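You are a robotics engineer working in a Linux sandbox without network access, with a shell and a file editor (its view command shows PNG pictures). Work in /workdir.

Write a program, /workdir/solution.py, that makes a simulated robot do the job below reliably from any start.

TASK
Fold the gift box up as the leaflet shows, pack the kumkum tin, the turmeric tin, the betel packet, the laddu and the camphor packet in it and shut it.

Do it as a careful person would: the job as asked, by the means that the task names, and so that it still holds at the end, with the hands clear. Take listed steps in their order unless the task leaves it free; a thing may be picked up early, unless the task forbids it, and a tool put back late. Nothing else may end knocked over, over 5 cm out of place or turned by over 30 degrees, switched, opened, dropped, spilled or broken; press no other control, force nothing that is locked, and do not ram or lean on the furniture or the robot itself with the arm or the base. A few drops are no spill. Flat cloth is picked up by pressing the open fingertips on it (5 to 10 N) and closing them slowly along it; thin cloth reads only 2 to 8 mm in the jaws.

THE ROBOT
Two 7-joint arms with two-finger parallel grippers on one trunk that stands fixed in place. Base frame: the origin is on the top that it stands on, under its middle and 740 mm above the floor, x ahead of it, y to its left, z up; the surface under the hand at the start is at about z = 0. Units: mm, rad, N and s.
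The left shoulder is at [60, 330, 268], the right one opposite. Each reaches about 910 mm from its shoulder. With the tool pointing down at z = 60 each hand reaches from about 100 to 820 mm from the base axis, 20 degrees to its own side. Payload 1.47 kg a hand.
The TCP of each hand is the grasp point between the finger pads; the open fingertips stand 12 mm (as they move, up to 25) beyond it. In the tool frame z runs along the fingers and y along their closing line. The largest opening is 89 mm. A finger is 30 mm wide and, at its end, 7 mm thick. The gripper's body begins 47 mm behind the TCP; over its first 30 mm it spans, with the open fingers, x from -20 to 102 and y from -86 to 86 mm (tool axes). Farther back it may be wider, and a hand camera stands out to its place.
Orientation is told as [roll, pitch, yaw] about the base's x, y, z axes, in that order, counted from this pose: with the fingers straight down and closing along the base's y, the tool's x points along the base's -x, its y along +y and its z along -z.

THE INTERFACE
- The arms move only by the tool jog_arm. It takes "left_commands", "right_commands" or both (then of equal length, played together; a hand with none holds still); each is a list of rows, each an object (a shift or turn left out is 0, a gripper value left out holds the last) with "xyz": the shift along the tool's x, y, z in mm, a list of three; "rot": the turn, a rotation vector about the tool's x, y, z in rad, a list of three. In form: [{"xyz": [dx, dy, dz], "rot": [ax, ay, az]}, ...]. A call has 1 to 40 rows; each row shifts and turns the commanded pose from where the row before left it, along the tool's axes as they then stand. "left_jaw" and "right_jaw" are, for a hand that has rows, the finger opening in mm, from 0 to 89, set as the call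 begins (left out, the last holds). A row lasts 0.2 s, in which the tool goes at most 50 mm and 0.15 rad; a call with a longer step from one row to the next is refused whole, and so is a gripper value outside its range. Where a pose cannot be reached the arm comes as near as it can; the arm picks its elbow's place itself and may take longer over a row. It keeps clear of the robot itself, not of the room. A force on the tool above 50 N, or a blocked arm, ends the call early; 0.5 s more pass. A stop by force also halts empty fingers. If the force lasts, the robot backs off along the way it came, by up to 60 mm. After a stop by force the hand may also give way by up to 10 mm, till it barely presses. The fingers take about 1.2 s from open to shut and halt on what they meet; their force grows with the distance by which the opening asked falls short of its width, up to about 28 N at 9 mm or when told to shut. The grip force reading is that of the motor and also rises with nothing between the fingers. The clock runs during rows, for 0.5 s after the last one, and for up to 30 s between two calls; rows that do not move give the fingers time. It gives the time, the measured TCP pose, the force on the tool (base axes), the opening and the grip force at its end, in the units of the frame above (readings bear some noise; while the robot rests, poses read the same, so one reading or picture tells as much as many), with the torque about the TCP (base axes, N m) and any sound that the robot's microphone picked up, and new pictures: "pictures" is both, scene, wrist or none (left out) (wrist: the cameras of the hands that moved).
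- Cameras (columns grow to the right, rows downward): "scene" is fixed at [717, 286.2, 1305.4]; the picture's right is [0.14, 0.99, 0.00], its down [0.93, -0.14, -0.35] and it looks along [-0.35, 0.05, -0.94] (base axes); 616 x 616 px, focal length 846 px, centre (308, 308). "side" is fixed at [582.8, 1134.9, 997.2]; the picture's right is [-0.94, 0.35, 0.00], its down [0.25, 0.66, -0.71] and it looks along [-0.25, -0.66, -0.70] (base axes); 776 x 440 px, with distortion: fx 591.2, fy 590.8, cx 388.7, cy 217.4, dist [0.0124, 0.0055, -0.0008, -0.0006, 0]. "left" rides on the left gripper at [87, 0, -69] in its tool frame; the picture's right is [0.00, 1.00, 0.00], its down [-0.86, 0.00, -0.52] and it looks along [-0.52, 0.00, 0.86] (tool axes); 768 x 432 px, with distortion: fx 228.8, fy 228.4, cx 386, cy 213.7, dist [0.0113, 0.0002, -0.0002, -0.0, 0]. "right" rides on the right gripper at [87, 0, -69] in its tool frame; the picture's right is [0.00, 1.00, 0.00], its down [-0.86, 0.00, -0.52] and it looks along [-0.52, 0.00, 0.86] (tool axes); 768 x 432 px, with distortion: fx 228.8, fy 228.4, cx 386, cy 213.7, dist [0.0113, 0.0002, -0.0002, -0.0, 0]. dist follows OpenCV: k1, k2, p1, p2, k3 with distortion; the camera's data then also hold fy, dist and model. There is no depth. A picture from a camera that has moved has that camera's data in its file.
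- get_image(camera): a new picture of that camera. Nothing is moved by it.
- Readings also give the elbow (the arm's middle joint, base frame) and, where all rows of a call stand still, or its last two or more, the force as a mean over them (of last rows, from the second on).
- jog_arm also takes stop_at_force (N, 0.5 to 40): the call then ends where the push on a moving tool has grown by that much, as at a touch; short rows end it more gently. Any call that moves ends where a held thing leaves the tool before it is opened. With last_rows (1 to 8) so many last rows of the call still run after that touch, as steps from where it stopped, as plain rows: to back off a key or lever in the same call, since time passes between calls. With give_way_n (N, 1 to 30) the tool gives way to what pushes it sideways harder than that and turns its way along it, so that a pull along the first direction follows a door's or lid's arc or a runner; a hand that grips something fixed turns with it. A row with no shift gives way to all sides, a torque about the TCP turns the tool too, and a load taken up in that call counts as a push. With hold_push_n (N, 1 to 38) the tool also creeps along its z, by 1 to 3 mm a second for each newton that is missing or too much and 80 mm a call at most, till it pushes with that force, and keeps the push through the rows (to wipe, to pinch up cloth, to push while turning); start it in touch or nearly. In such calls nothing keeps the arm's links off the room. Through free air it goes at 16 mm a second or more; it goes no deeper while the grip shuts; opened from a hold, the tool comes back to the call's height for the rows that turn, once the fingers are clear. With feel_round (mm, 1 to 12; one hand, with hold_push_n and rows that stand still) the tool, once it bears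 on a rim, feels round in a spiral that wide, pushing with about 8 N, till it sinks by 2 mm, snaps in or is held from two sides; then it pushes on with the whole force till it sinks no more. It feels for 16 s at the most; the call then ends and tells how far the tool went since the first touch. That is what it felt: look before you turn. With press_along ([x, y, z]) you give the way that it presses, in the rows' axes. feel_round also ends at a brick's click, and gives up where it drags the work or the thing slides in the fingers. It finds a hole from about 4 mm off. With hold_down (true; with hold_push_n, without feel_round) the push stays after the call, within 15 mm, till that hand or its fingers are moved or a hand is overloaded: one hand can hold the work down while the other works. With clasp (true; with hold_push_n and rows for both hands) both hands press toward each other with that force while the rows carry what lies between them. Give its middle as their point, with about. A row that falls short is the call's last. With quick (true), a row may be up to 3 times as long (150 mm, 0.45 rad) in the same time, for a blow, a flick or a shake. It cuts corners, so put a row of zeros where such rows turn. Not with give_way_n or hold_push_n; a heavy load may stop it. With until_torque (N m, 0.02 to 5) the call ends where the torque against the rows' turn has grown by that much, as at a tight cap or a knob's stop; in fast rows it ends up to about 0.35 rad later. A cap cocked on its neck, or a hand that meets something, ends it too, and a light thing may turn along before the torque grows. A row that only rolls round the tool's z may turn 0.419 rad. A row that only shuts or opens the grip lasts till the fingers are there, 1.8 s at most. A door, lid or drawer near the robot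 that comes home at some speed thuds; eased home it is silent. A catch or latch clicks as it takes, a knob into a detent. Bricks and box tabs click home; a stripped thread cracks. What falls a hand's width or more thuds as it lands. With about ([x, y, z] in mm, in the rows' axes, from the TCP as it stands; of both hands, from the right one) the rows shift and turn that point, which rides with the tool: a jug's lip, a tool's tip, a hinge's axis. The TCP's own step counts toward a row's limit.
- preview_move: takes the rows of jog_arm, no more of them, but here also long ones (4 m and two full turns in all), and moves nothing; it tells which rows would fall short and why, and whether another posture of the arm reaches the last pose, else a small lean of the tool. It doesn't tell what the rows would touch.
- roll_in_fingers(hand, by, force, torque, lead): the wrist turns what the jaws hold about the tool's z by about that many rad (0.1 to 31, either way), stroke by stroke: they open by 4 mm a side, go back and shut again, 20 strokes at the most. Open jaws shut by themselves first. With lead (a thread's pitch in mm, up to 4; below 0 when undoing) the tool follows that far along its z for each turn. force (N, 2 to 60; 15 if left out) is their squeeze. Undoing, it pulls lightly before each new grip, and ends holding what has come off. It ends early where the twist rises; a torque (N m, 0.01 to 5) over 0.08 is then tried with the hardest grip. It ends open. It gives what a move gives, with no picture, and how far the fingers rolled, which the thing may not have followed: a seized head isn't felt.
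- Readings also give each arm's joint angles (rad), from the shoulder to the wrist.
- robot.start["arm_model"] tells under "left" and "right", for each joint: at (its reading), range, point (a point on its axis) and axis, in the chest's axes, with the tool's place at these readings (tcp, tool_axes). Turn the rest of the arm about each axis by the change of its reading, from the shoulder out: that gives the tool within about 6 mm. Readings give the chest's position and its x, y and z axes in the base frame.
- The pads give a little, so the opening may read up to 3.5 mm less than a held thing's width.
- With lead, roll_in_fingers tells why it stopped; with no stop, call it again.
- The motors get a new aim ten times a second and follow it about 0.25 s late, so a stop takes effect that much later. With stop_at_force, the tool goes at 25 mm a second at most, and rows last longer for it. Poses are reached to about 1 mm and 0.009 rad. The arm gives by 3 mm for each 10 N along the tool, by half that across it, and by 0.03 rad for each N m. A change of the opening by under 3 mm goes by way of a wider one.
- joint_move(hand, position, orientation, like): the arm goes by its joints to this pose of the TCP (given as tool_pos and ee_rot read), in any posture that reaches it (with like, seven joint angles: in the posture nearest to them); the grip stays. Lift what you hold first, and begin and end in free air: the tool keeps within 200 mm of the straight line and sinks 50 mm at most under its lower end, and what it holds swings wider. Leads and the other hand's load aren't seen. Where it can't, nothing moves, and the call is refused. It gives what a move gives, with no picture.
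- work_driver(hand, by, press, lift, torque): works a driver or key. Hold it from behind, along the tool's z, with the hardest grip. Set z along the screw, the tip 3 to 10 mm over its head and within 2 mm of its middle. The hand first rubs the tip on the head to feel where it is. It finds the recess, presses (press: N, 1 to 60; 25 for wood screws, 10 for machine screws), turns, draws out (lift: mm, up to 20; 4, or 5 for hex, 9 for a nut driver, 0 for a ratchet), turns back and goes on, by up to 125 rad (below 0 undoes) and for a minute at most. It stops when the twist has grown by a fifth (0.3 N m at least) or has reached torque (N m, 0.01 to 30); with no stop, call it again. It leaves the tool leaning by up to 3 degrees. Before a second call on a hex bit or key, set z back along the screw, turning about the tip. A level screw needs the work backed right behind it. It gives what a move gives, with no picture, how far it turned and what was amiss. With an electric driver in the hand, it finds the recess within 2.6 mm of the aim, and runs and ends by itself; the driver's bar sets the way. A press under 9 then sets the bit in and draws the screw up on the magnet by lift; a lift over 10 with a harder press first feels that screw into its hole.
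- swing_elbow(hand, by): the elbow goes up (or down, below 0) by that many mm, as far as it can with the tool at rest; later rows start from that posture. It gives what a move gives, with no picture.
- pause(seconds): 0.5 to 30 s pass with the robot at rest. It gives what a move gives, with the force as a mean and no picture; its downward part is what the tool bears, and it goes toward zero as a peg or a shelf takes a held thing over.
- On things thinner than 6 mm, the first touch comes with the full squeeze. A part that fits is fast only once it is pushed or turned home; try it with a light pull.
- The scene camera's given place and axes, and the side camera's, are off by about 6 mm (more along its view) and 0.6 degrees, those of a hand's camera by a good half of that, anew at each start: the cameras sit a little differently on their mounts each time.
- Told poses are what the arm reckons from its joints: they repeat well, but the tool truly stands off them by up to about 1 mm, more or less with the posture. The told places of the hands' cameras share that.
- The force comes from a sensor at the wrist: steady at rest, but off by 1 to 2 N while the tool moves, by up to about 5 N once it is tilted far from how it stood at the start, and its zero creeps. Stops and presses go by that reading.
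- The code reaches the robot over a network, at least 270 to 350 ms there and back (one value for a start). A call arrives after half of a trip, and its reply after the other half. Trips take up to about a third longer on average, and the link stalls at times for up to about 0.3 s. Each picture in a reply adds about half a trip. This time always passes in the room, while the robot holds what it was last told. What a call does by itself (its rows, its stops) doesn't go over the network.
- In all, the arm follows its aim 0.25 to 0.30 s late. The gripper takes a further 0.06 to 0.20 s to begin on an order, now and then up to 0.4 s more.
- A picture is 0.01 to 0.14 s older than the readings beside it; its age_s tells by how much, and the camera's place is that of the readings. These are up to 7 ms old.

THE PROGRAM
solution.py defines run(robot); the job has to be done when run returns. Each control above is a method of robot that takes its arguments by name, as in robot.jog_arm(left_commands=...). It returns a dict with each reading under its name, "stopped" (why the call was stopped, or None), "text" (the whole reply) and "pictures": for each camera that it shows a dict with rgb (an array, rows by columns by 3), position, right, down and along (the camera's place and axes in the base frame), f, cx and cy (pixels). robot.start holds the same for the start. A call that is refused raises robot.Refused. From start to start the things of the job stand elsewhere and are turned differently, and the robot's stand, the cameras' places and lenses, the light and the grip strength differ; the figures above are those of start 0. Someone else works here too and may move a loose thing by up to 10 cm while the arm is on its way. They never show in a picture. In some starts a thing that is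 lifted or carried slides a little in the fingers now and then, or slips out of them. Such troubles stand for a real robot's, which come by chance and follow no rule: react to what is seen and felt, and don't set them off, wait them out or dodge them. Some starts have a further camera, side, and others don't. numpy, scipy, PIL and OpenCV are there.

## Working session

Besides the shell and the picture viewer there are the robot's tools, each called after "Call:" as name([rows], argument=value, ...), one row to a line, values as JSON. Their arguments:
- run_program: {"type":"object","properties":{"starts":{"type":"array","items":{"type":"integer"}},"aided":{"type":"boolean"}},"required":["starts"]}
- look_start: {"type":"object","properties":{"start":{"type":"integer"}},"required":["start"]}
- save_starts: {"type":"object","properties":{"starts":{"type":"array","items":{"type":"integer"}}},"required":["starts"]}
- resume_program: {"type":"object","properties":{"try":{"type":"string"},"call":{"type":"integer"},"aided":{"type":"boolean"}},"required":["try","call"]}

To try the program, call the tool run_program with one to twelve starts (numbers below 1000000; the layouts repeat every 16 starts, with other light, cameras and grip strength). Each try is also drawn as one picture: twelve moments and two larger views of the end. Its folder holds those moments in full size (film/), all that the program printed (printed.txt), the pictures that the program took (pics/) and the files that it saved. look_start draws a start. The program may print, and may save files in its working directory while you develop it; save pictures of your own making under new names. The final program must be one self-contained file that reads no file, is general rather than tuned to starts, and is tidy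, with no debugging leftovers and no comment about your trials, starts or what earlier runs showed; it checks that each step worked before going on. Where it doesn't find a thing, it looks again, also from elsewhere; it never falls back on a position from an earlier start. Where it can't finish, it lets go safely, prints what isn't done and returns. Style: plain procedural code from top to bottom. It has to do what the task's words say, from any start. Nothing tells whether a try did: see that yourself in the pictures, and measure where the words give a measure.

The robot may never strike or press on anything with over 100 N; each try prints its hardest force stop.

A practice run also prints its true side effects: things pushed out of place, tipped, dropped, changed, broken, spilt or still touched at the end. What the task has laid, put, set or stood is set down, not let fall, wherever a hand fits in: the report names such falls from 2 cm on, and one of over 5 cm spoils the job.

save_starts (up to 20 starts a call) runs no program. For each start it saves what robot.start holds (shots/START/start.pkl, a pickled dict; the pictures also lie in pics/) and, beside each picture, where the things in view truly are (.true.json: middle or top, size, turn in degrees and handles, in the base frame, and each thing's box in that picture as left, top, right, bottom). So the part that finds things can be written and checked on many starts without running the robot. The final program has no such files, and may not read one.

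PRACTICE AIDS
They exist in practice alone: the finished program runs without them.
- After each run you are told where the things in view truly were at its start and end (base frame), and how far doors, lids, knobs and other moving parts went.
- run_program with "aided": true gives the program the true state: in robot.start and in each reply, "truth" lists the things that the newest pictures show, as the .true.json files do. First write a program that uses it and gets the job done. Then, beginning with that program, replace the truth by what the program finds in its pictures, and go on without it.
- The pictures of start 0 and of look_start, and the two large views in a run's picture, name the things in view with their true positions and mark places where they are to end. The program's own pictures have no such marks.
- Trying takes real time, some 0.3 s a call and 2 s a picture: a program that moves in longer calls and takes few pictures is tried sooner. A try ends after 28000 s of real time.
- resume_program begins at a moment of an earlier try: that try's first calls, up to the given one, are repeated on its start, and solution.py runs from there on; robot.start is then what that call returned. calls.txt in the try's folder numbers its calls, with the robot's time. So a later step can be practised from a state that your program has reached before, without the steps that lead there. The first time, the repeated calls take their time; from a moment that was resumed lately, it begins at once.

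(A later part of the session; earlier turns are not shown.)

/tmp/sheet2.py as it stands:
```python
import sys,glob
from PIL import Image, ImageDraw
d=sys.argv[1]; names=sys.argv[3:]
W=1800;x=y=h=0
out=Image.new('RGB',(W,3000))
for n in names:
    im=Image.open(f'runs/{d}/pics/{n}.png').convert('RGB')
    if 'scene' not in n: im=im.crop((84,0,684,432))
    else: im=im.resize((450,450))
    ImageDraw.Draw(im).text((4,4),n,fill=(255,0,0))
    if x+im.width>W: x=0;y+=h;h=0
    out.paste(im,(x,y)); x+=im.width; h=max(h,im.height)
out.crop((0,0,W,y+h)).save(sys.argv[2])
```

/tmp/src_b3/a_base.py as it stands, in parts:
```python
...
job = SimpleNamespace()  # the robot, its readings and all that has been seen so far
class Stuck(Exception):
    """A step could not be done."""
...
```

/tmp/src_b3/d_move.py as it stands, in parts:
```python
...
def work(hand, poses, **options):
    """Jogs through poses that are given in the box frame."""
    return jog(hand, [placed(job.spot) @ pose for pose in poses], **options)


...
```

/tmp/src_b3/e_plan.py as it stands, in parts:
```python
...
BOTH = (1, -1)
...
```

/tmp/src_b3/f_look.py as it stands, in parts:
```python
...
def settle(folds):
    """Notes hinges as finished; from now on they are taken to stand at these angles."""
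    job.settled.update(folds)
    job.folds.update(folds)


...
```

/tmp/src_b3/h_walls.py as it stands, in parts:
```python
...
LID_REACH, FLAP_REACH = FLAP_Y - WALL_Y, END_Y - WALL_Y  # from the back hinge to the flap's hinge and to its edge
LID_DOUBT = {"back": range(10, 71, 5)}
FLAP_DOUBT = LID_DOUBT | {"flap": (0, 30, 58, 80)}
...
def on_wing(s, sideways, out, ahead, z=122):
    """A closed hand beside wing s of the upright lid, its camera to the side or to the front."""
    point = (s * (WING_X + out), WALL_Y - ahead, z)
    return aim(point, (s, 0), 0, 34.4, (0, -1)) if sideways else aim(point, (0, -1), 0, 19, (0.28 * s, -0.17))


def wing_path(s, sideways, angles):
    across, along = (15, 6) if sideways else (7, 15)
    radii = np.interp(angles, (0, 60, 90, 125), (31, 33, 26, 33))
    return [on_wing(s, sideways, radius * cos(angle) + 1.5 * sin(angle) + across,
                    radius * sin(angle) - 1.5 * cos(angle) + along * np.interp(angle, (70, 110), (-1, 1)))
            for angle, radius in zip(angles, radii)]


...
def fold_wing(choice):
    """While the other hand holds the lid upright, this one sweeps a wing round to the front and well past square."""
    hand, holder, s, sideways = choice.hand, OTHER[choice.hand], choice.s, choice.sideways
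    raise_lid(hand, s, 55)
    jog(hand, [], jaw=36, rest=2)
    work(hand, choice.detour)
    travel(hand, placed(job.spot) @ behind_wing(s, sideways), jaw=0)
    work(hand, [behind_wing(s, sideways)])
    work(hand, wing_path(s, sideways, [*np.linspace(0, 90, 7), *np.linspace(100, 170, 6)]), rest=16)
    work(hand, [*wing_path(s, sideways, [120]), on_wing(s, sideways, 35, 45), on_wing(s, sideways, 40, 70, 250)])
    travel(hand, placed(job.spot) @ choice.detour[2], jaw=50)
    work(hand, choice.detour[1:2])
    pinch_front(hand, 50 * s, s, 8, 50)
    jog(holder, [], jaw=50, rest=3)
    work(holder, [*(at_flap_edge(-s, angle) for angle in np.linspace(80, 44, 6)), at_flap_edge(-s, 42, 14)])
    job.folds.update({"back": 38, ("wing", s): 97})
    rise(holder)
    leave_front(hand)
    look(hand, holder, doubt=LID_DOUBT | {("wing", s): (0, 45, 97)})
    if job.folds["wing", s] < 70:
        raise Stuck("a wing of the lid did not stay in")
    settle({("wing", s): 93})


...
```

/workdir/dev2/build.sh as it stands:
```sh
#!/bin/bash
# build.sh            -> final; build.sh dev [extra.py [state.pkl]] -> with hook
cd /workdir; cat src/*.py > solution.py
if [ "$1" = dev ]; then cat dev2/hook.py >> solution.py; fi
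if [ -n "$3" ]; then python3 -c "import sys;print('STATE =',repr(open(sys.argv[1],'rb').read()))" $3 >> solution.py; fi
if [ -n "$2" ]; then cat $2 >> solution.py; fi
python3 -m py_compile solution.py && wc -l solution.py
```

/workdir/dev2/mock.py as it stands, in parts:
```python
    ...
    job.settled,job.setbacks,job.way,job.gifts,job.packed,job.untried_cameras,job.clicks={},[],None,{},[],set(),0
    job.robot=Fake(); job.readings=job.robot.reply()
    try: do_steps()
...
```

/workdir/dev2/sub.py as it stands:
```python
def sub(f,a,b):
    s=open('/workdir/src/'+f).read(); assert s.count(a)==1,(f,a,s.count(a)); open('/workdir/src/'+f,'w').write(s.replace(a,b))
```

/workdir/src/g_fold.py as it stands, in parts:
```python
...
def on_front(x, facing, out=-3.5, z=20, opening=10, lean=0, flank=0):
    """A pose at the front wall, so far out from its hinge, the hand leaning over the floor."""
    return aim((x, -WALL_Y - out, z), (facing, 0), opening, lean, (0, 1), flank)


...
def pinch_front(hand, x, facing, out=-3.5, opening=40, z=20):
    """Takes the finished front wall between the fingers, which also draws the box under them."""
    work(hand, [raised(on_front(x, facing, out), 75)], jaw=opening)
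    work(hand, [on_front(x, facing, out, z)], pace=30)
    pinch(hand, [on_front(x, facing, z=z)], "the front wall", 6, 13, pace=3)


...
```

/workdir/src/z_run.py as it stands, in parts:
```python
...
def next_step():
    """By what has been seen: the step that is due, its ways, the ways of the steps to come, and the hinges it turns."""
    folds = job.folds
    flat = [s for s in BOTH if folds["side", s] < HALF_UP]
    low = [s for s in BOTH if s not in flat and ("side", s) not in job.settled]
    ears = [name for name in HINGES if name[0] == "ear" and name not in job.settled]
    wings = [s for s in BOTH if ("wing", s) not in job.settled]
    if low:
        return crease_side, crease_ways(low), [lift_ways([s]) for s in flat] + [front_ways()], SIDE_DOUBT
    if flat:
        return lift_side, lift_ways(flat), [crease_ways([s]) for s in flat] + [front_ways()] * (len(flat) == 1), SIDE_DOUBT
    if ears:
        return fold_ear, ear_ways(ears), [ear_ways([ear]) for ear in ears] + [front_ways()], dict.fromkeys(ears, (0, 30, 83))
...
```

View /tmp/v1.png

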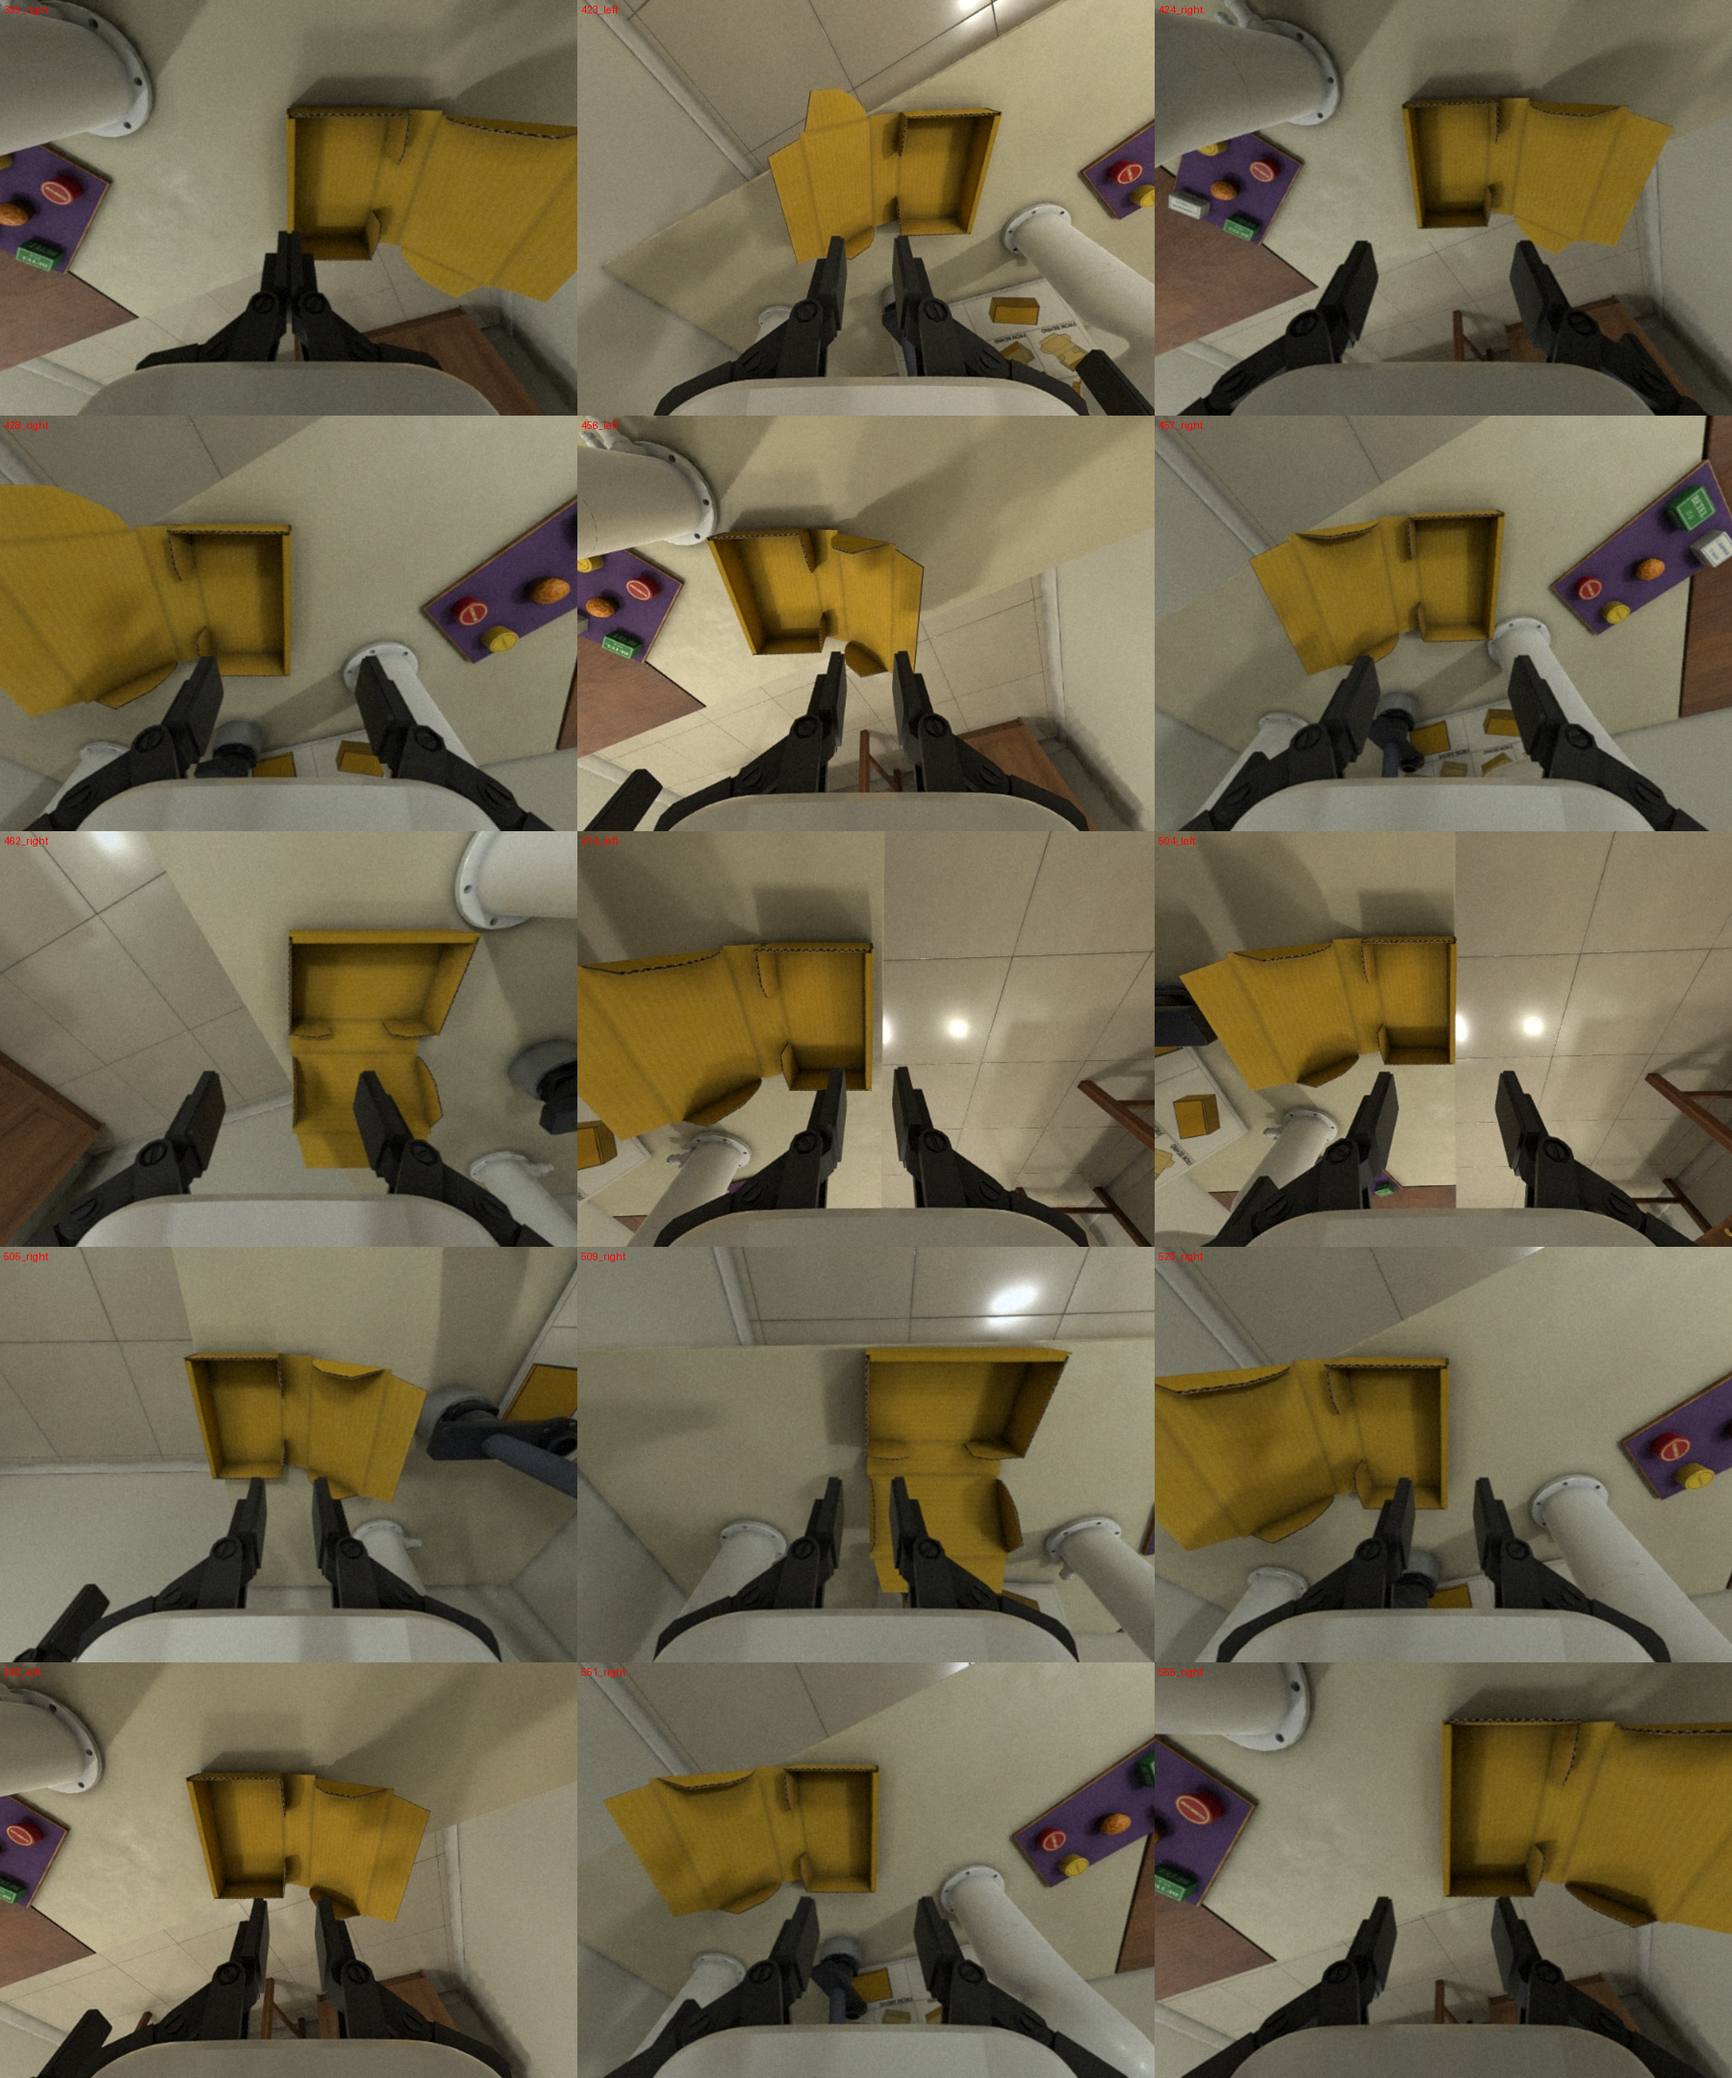

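```bash
cd /workdir; python3 - <<'E'
exec(open('dev2/sub.py').read())
sub('g_fold.py','''    work(hand, [on_front(x, facing, out, z)], pace=30)
''','''    if work(hand, [on_front(x, facing, out, z)], pace=5, stop_at_force=18)["stopped"]:
        raise Stuck(f"the {hand} hand came down on the front wall")
''')
sub('h_walls.py','''    work(hand, [*wing_path(s, sideways, [120]), on_wing(s, sideways, 35, 45), on_wing(s, sideways, 40, 70, 250)])
''','''    work(hand, [*wing_path(s, sideways, [120]), on_wing(s, sideways, 35, 45), on_wing(s, sideways, 40, 70, 250)])
    job.folds["wing", s] = 97
''')
sub('h_walls.py','pinch_front(hand, 50 * s, s, 8, 50)','pinch_front(hand, 50 * s, s, 4, 70)')
sub('h_walls.py','''    job.folds.update({"back": 38, ("wing", s): 97})
''','''    job.folds["back"] = 38
''')
sub('h_walls.py','''    if job.folds["wing", s] < 70:
        raise Stuck("a wing of the lid did not stay in")
    settle({("wing", s): 93})
''','''    if job.folds["wing", s] < WING_IN:
        raise Stuck("a wing of the lid did not stay in")
''')
sub('h_walls.py','''LID_DOUBT = {"back"''','''WING_IN = 70  # the angle from which a wing counts as folded
LID_DOUBT = {"back"''')
sub('z_run.py','''    folds = job.folds
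''','''    folds = job.folds
    settle({("wing", s): 93 for s in BOTH if folds["wing", s] >= WING_IN})
''')
E
sed -i 's/job.robot=Fake();/job.fallen=set(); job.robot=Fake();/' dev2/mock.py
(OMP_NUM_THREADS=1 timeout 100 python3 dev2/mock.py 12 > /tmp/m1.txt 2>&1 &); diff -r /tmp/src_b3 src | grep -v "^Only"; python3 /tmp/sheet2.py 113_start142 /tmp/v1.png 604_left 605_right 657_left 658_right 719_left 720_right 742_right 782_right 783_left; ls runs/113_start142/pics/*.png | sed 's/.*\///;s/.png//' | awk -F_ '$1>=790' | sort -n | tr '\n' ' '; ls runs/113_start142/film
```

```text
diff -r /tmp/src_b3/b_vision.py src/b_vision.py
271a272,278
>     def off_card():
>         return 1 - cv2.dilate(outlines(picture, job.spot, job.folds), np.ones((7, 7)))
> 
>     def brown_cup():
>         """The underside that a fallen laddu may show."""
>         return ramp("red", 0.3, 0.42) * ramp("green", 0.2, 0.3) * off_card() * (gift in job.fallen)
> 
274,275c281
<         "turmeric tin": lambda: ramp("green", 0.45, 0.75) * ramp("red", 0.4, 0.28) * ramp("red", -0.15, 0)
<         * (1 - cv2.dilate(outlines(picture, job.spot, job.folds), np.ones((7, 7)))),
---
>         "turmeric tin": lambda: ramp("green", 0.45, 0.75) * ramp("red", 0.4, 0.28) * ramp("red", -0.15, 0) * off_card(),
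277c283
<         "laddu": lambda: ramp("red", 0.26, 0.38) * ramp("green", 0.45, 0.7),
---
>         "laddu": lambda: np.maximum(ramp("red", 0.26, 0.38) * ramp("green", 0.45, 0.7), brown_cup()),
313,314c319,321
<         return sum(weight * np.minimum(*[sample(image, project(picture, carried(poses, gift_outline(gift, margin) + z * Z))) for z in levels]).mean(1)
<                    for picture, image in zip(pictures, images) for margin, weight in ((-9, 0.4), (-3, 0.6), (3, -0.6), (8, -0.4)))
---
>         score = sum(weight * np.minimum(*[sample(image, project(picture, carried(poses, gift_outline(gift, margin) + z * Z))) for z in levels]).mean(1)
>                     for picture, image in zip(pictures, images) for margin, weight in ((-9, 0.4), (-3, 0.6), (3, -0.6), (8, -0.4)))
>         return score - 0.3 * within(placed(job.spot), spots, SIDE_X + 8, 2 * WALL_Y)  # shadows on the card can pass for a gift
diff -r /tmp/src_b3/g_fold.py src/g_fold.py
40c40,41
<     work(hand, [on_front(x, facing, out, z)], pace=30)
---
>     if work(hand, [on_front(x, facing, out, z)], pace=5, stop_at_force=18)["stopped"]:
>         raise Stuck(f"the {hand} hand came down on the front wall")
270,271c271,272
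<     work(hand, ear_path(s, t, choice.facing, np.linspace(148, 90, 8)))
<     let_go(hand, 30)
---
>     if reading(hand, "grip_width") < 0.5:
>         raise Stuck("an ear slid out of the fingers")
273,276d273
<     job.spot, job.folds["ear", s, t] = np.array([*box[:2, 3], heading(box[:3, 0])]), 83
<     look(hand, doubt={("ear", s, t): (0, 30, 83)})
<     if job.folds["ear", s, t] < 60:
<         raise Stuck("an ear did not stay in")
277a275,278
>     work(hand, ear_path(s, t, choice.facing, np.linspace(148, 90, 8)))
>     let_go(hand, 30)
>     job.spot = np.array([*box[:2, 3], heading(box[:3, 0])])
>     look(hand)
diff -r /tmp/src_b3/h_walls.py src/h_walls.py
134a135
> WING_IN = 70  # the angle from which a wing counts as folded
227a229
>     job.folds["wing", s] = 97
230c232
<     pinch_front(hand, 50 * s, s, 8, 50)
---
>     pinch_front(hand, 50 * s, s, 4, 70)
233c235
<     job.folds.update({"back": 38, ("wing", s): 97})
---
>     job.folds["back"] = 38
237c239
<     if job.folds["wing", s] < 70:
---
>     if job.folds["wing", s] < WING_IN:
239d240
<     settle({("wing", s): 93})
diff -r /tmp/src_b3/i_pack.py src/i_pack.py
60c60,63
<     """The hand as it sets a gift into its place in the box, the fingers closing along the box."""
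---
>     """The hand as it sets a gift into its place in the box, the fingers closing along the box.
> 
>     A packet that is held crosswise goes nearer to the front, to keep clear of the tins.
>     """
62c65
<     return aim((x, front + depth / 2, CARD + GRIP_HEIGHT), (0, facing), span)
---
>     return aim((x, front + depth / 2 - 5 * (span < depth), CARD + GRIP_HEIGHT), (0, facing), span)
127,130c130,136
< def set_down(hand, pose):
<     """Lowers a gift till it stands, and lets go of it."""
<     jog(hand, [raised(pose, OVER_WALLS - 8)], pace=20, holding=True)
<     if not lower(hand, shift(9 * Z) @ pose, holding=True):
---
> def set_down(hand, *poses):
>     """Lowers a gift till it stands, at the first of the poses where nothing is in its way, and lets go of it."""
>     for pose in poses:
>         jog(hand, [raised(job.aims[hand], OVER_WALLS - 8), raised(pose, OVER_WALLS - 8)], pace=20, holding=True)
>         if lower(hand, shift(9 * Z) @ pose, holding=True):
>             break
>     else:
151c157
<         set_down(hand, placed(job.spot) @ place)
---
>         set_down(hand, *(placed(job.spot) @ shift((x, y, 0)) @ place for x, y in ((0, 0), (-place[0, 3] / 4, -3), (-8, 0), (8, 0))))
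156a163,164
>         else:
>             job.fallen.add(gift)
diff -r /tmp/src_b3/z_run.py src/z_run.py
8a9
>     settle({("wing", s): 93 for s in BOTH if folds["wing", s] >= WING_IN})
78c79,80
<     job.gifts, job.packed, job.way, job.setbacks, job.clicks = {}, [], None, [], 0
---
>     job.gifts, job.packed, job.fallen = {}, [], set()
>     job.way, job.setbacks, job.clicks = None, [], 0
803_scene 804_right 806_scene 807_right 831_scene 832_right 833_left 837_scene 838_right 841_scene 842_right 846_scene 847_right 853_scene 854_right 862_scene 863_right 868_scene 869_right 875_scene 876_right 884_scene 885_right 889_scene 890_right 896_scene 897_right 905_scene 906_right 911_scene 912_right 922_scene 923_right 931_scene 932_right 936_scene 937_right 943_scene 944_right 953_scene 954_left 969_scene 970_left 971_right 976_scene 977_left 992_scene 993_left 994_right 999_scene 1000_right 1016_scene 1017_right 1019_scene 1020_right 1035_scene 1036_left 1037_right 1042_scene 1043_right 1060_scene 1061_right 1062_left 1065_scene 1066_right 1070_scene 1071_right 00_0s.png
01_390s.png
02_841s.png
03_1284s.png
04_1522s.png
05_1734s.png
06_1820s.png
07_1869s.png
08_1939s.png
09_2033s.png
10_2101s.png
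11_2150s.png
```

View /tmp/v1.png

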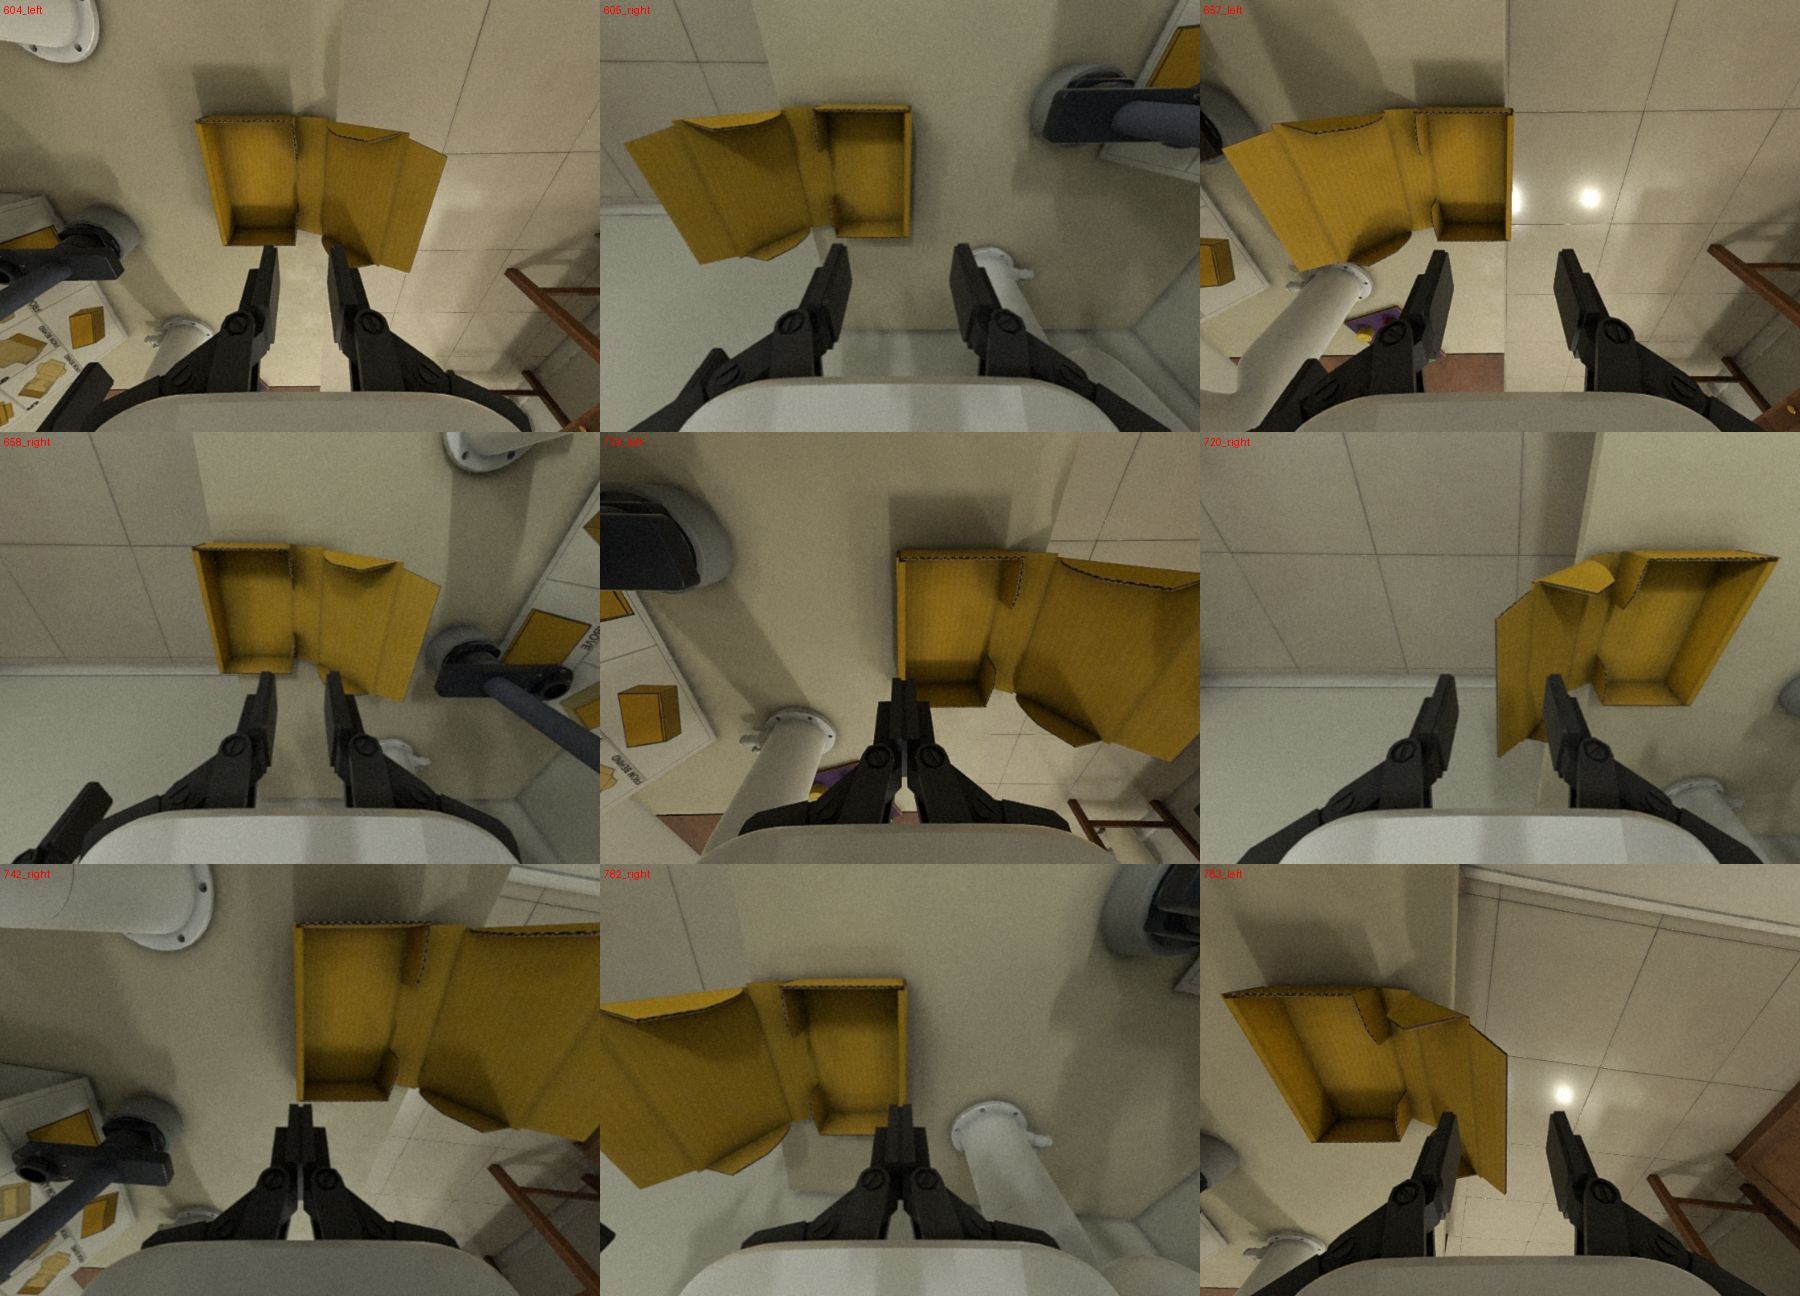

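```bash
cd /workdir; python3 /tmp/sheet2.py 113_start142 /tmp/v1.png 954_left 970_left 971_right 977_left 993_left 994_right 1020_right 1036_left 1037_right 1061_right 1062_left 1071_right; cat /tmp/m1.txt | cut -c1-500
```

```text
(no output)
```

View /tmp/v1.png

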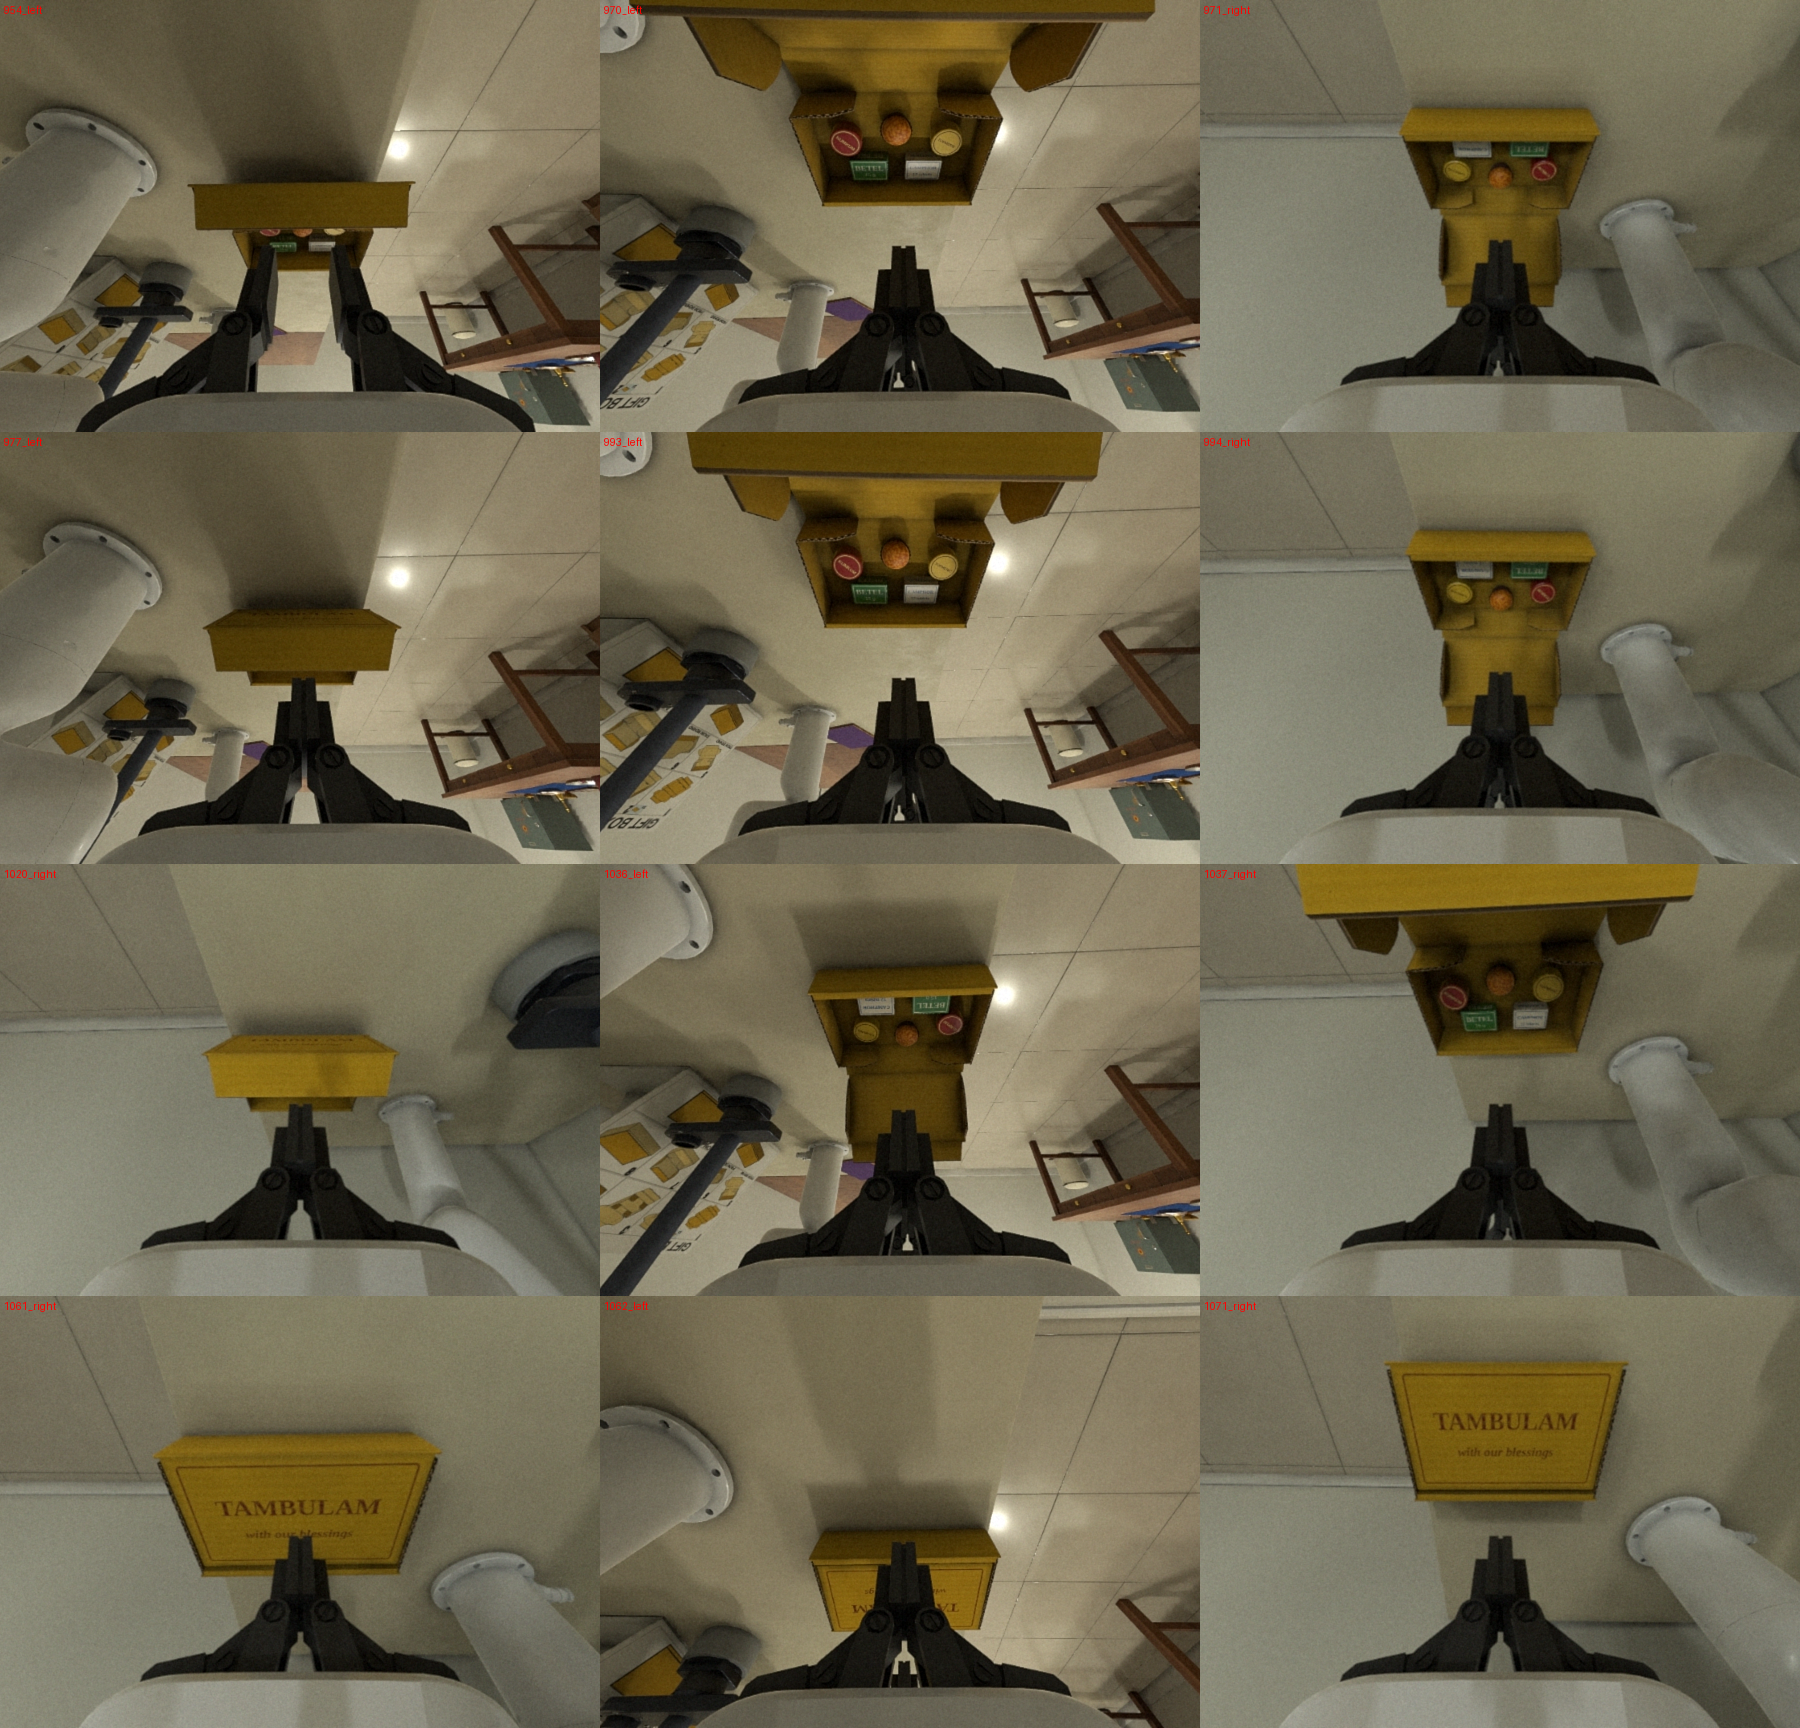

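```bash
cd /workdir; for i in $(seq 16); do pgrep -f dev2/mock.py >/dev/null || break; sleep 4; done; sed 's/\[P z323[^]]*\] //g' /tmp/m1.txt | cut -c1-600; dev2/build.sh; grep -n "job.fallen\|WING_IN" solution.py; sed -n '/^def fold_ear/,/^def tip_forward_path/p' solution.py | head -24; cp -r src /tmp/src_b4; cp solution.py /tmp/solution_b4.py
```

```text
12 t27 calls 120 rows 417 lift:l0 move(lsi n18>[336. 236. 116.]) crease:l22 lift:l12 move(rsi n4>[351. 206. 124.]) crease:r30 ear:l50 ear:l63 ear:r17 ear:r10 tipf:l11 FRONT:l25 tipb:l41 WING:l24 move(rsi n13>[397. 233.  34.]) WING:r38 FLAP:r41 kum:l46/82 tur:l29/89 bet:l51/58 lad:l49/79 cam:l50/113 move(rfr n5>[382. 248.   4.]) SHUT:l37 press:l80
1976 solution.py
435:        return ramp("red", 0.3, 0.42) * ramp("green", 0.2, 0.3) * off_card() * (gift in job.fallen)
1507:WING_IN = 70  # the angle from which a wing counts as folded
1611:    if job.folds["wing", s] < WING_IN:
1805:            job.fallen.add(gift)
1898:    settle({("wing", s): 93 for s in BOTH if folds["wing", s] >= WING_IN})
1968:    job.gifts, job.packed, job.fallen = {}, [], set()
def fold_ear(choice):
    """Rolls an ear in and well past square, bearing down a little so that the box does not spin with it."""
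    hand, s, t = choice.hand, choice.s, choice.t
    hinge, start = (s * SIDE_X, t * 61, 0), ear_path(s, t, choice.facing, [0])[0]
    beside = shift(X * s * 12) @ start
    work(hand, [raised(beside, 75)], jaw=70)
    work(hand, [beside], pace=30)
    pinch(hand, [start], "an ear", pace=3)
    work(hand, [turn(t * X, 2, hinge) @ pose for pose in ear_path(s, t, choice.facing, np.linspace(0, 155, 20))], rest=15, holding=True)
    if reading(hand, "grip_width") < 0.5:
        raise Stuck("an ear slid out of the fingers")
    box = placed(job.spot) @ turn(Z, s * t * 7, hinge)
    settle({("ear", s, t): 85})
    work(hand, ear_path(s, t, choice.facing, np.linspace(148, 90, 8)))
    let_go(hand, 30)
    job.spot = np.array([*box[:2, 3], heading(box[:3, 0])])
    look(hand)


# ---------------------------------------------------------------- the front wall

FRONT_REACH = 109  # from the front hinge to the free edge of the inner wall
FRONT_DOUBT = {"front": range(0, 91, 6), "top": range(0, 91, 15), "inner": range(0, 91, 15)}
```

```bash
cd /workdir; cmp solution.py /tmp/solution_b4.py && echo same; ls runs | tail -3
```

```text
same
113_start140
113_start141
113_start142
```

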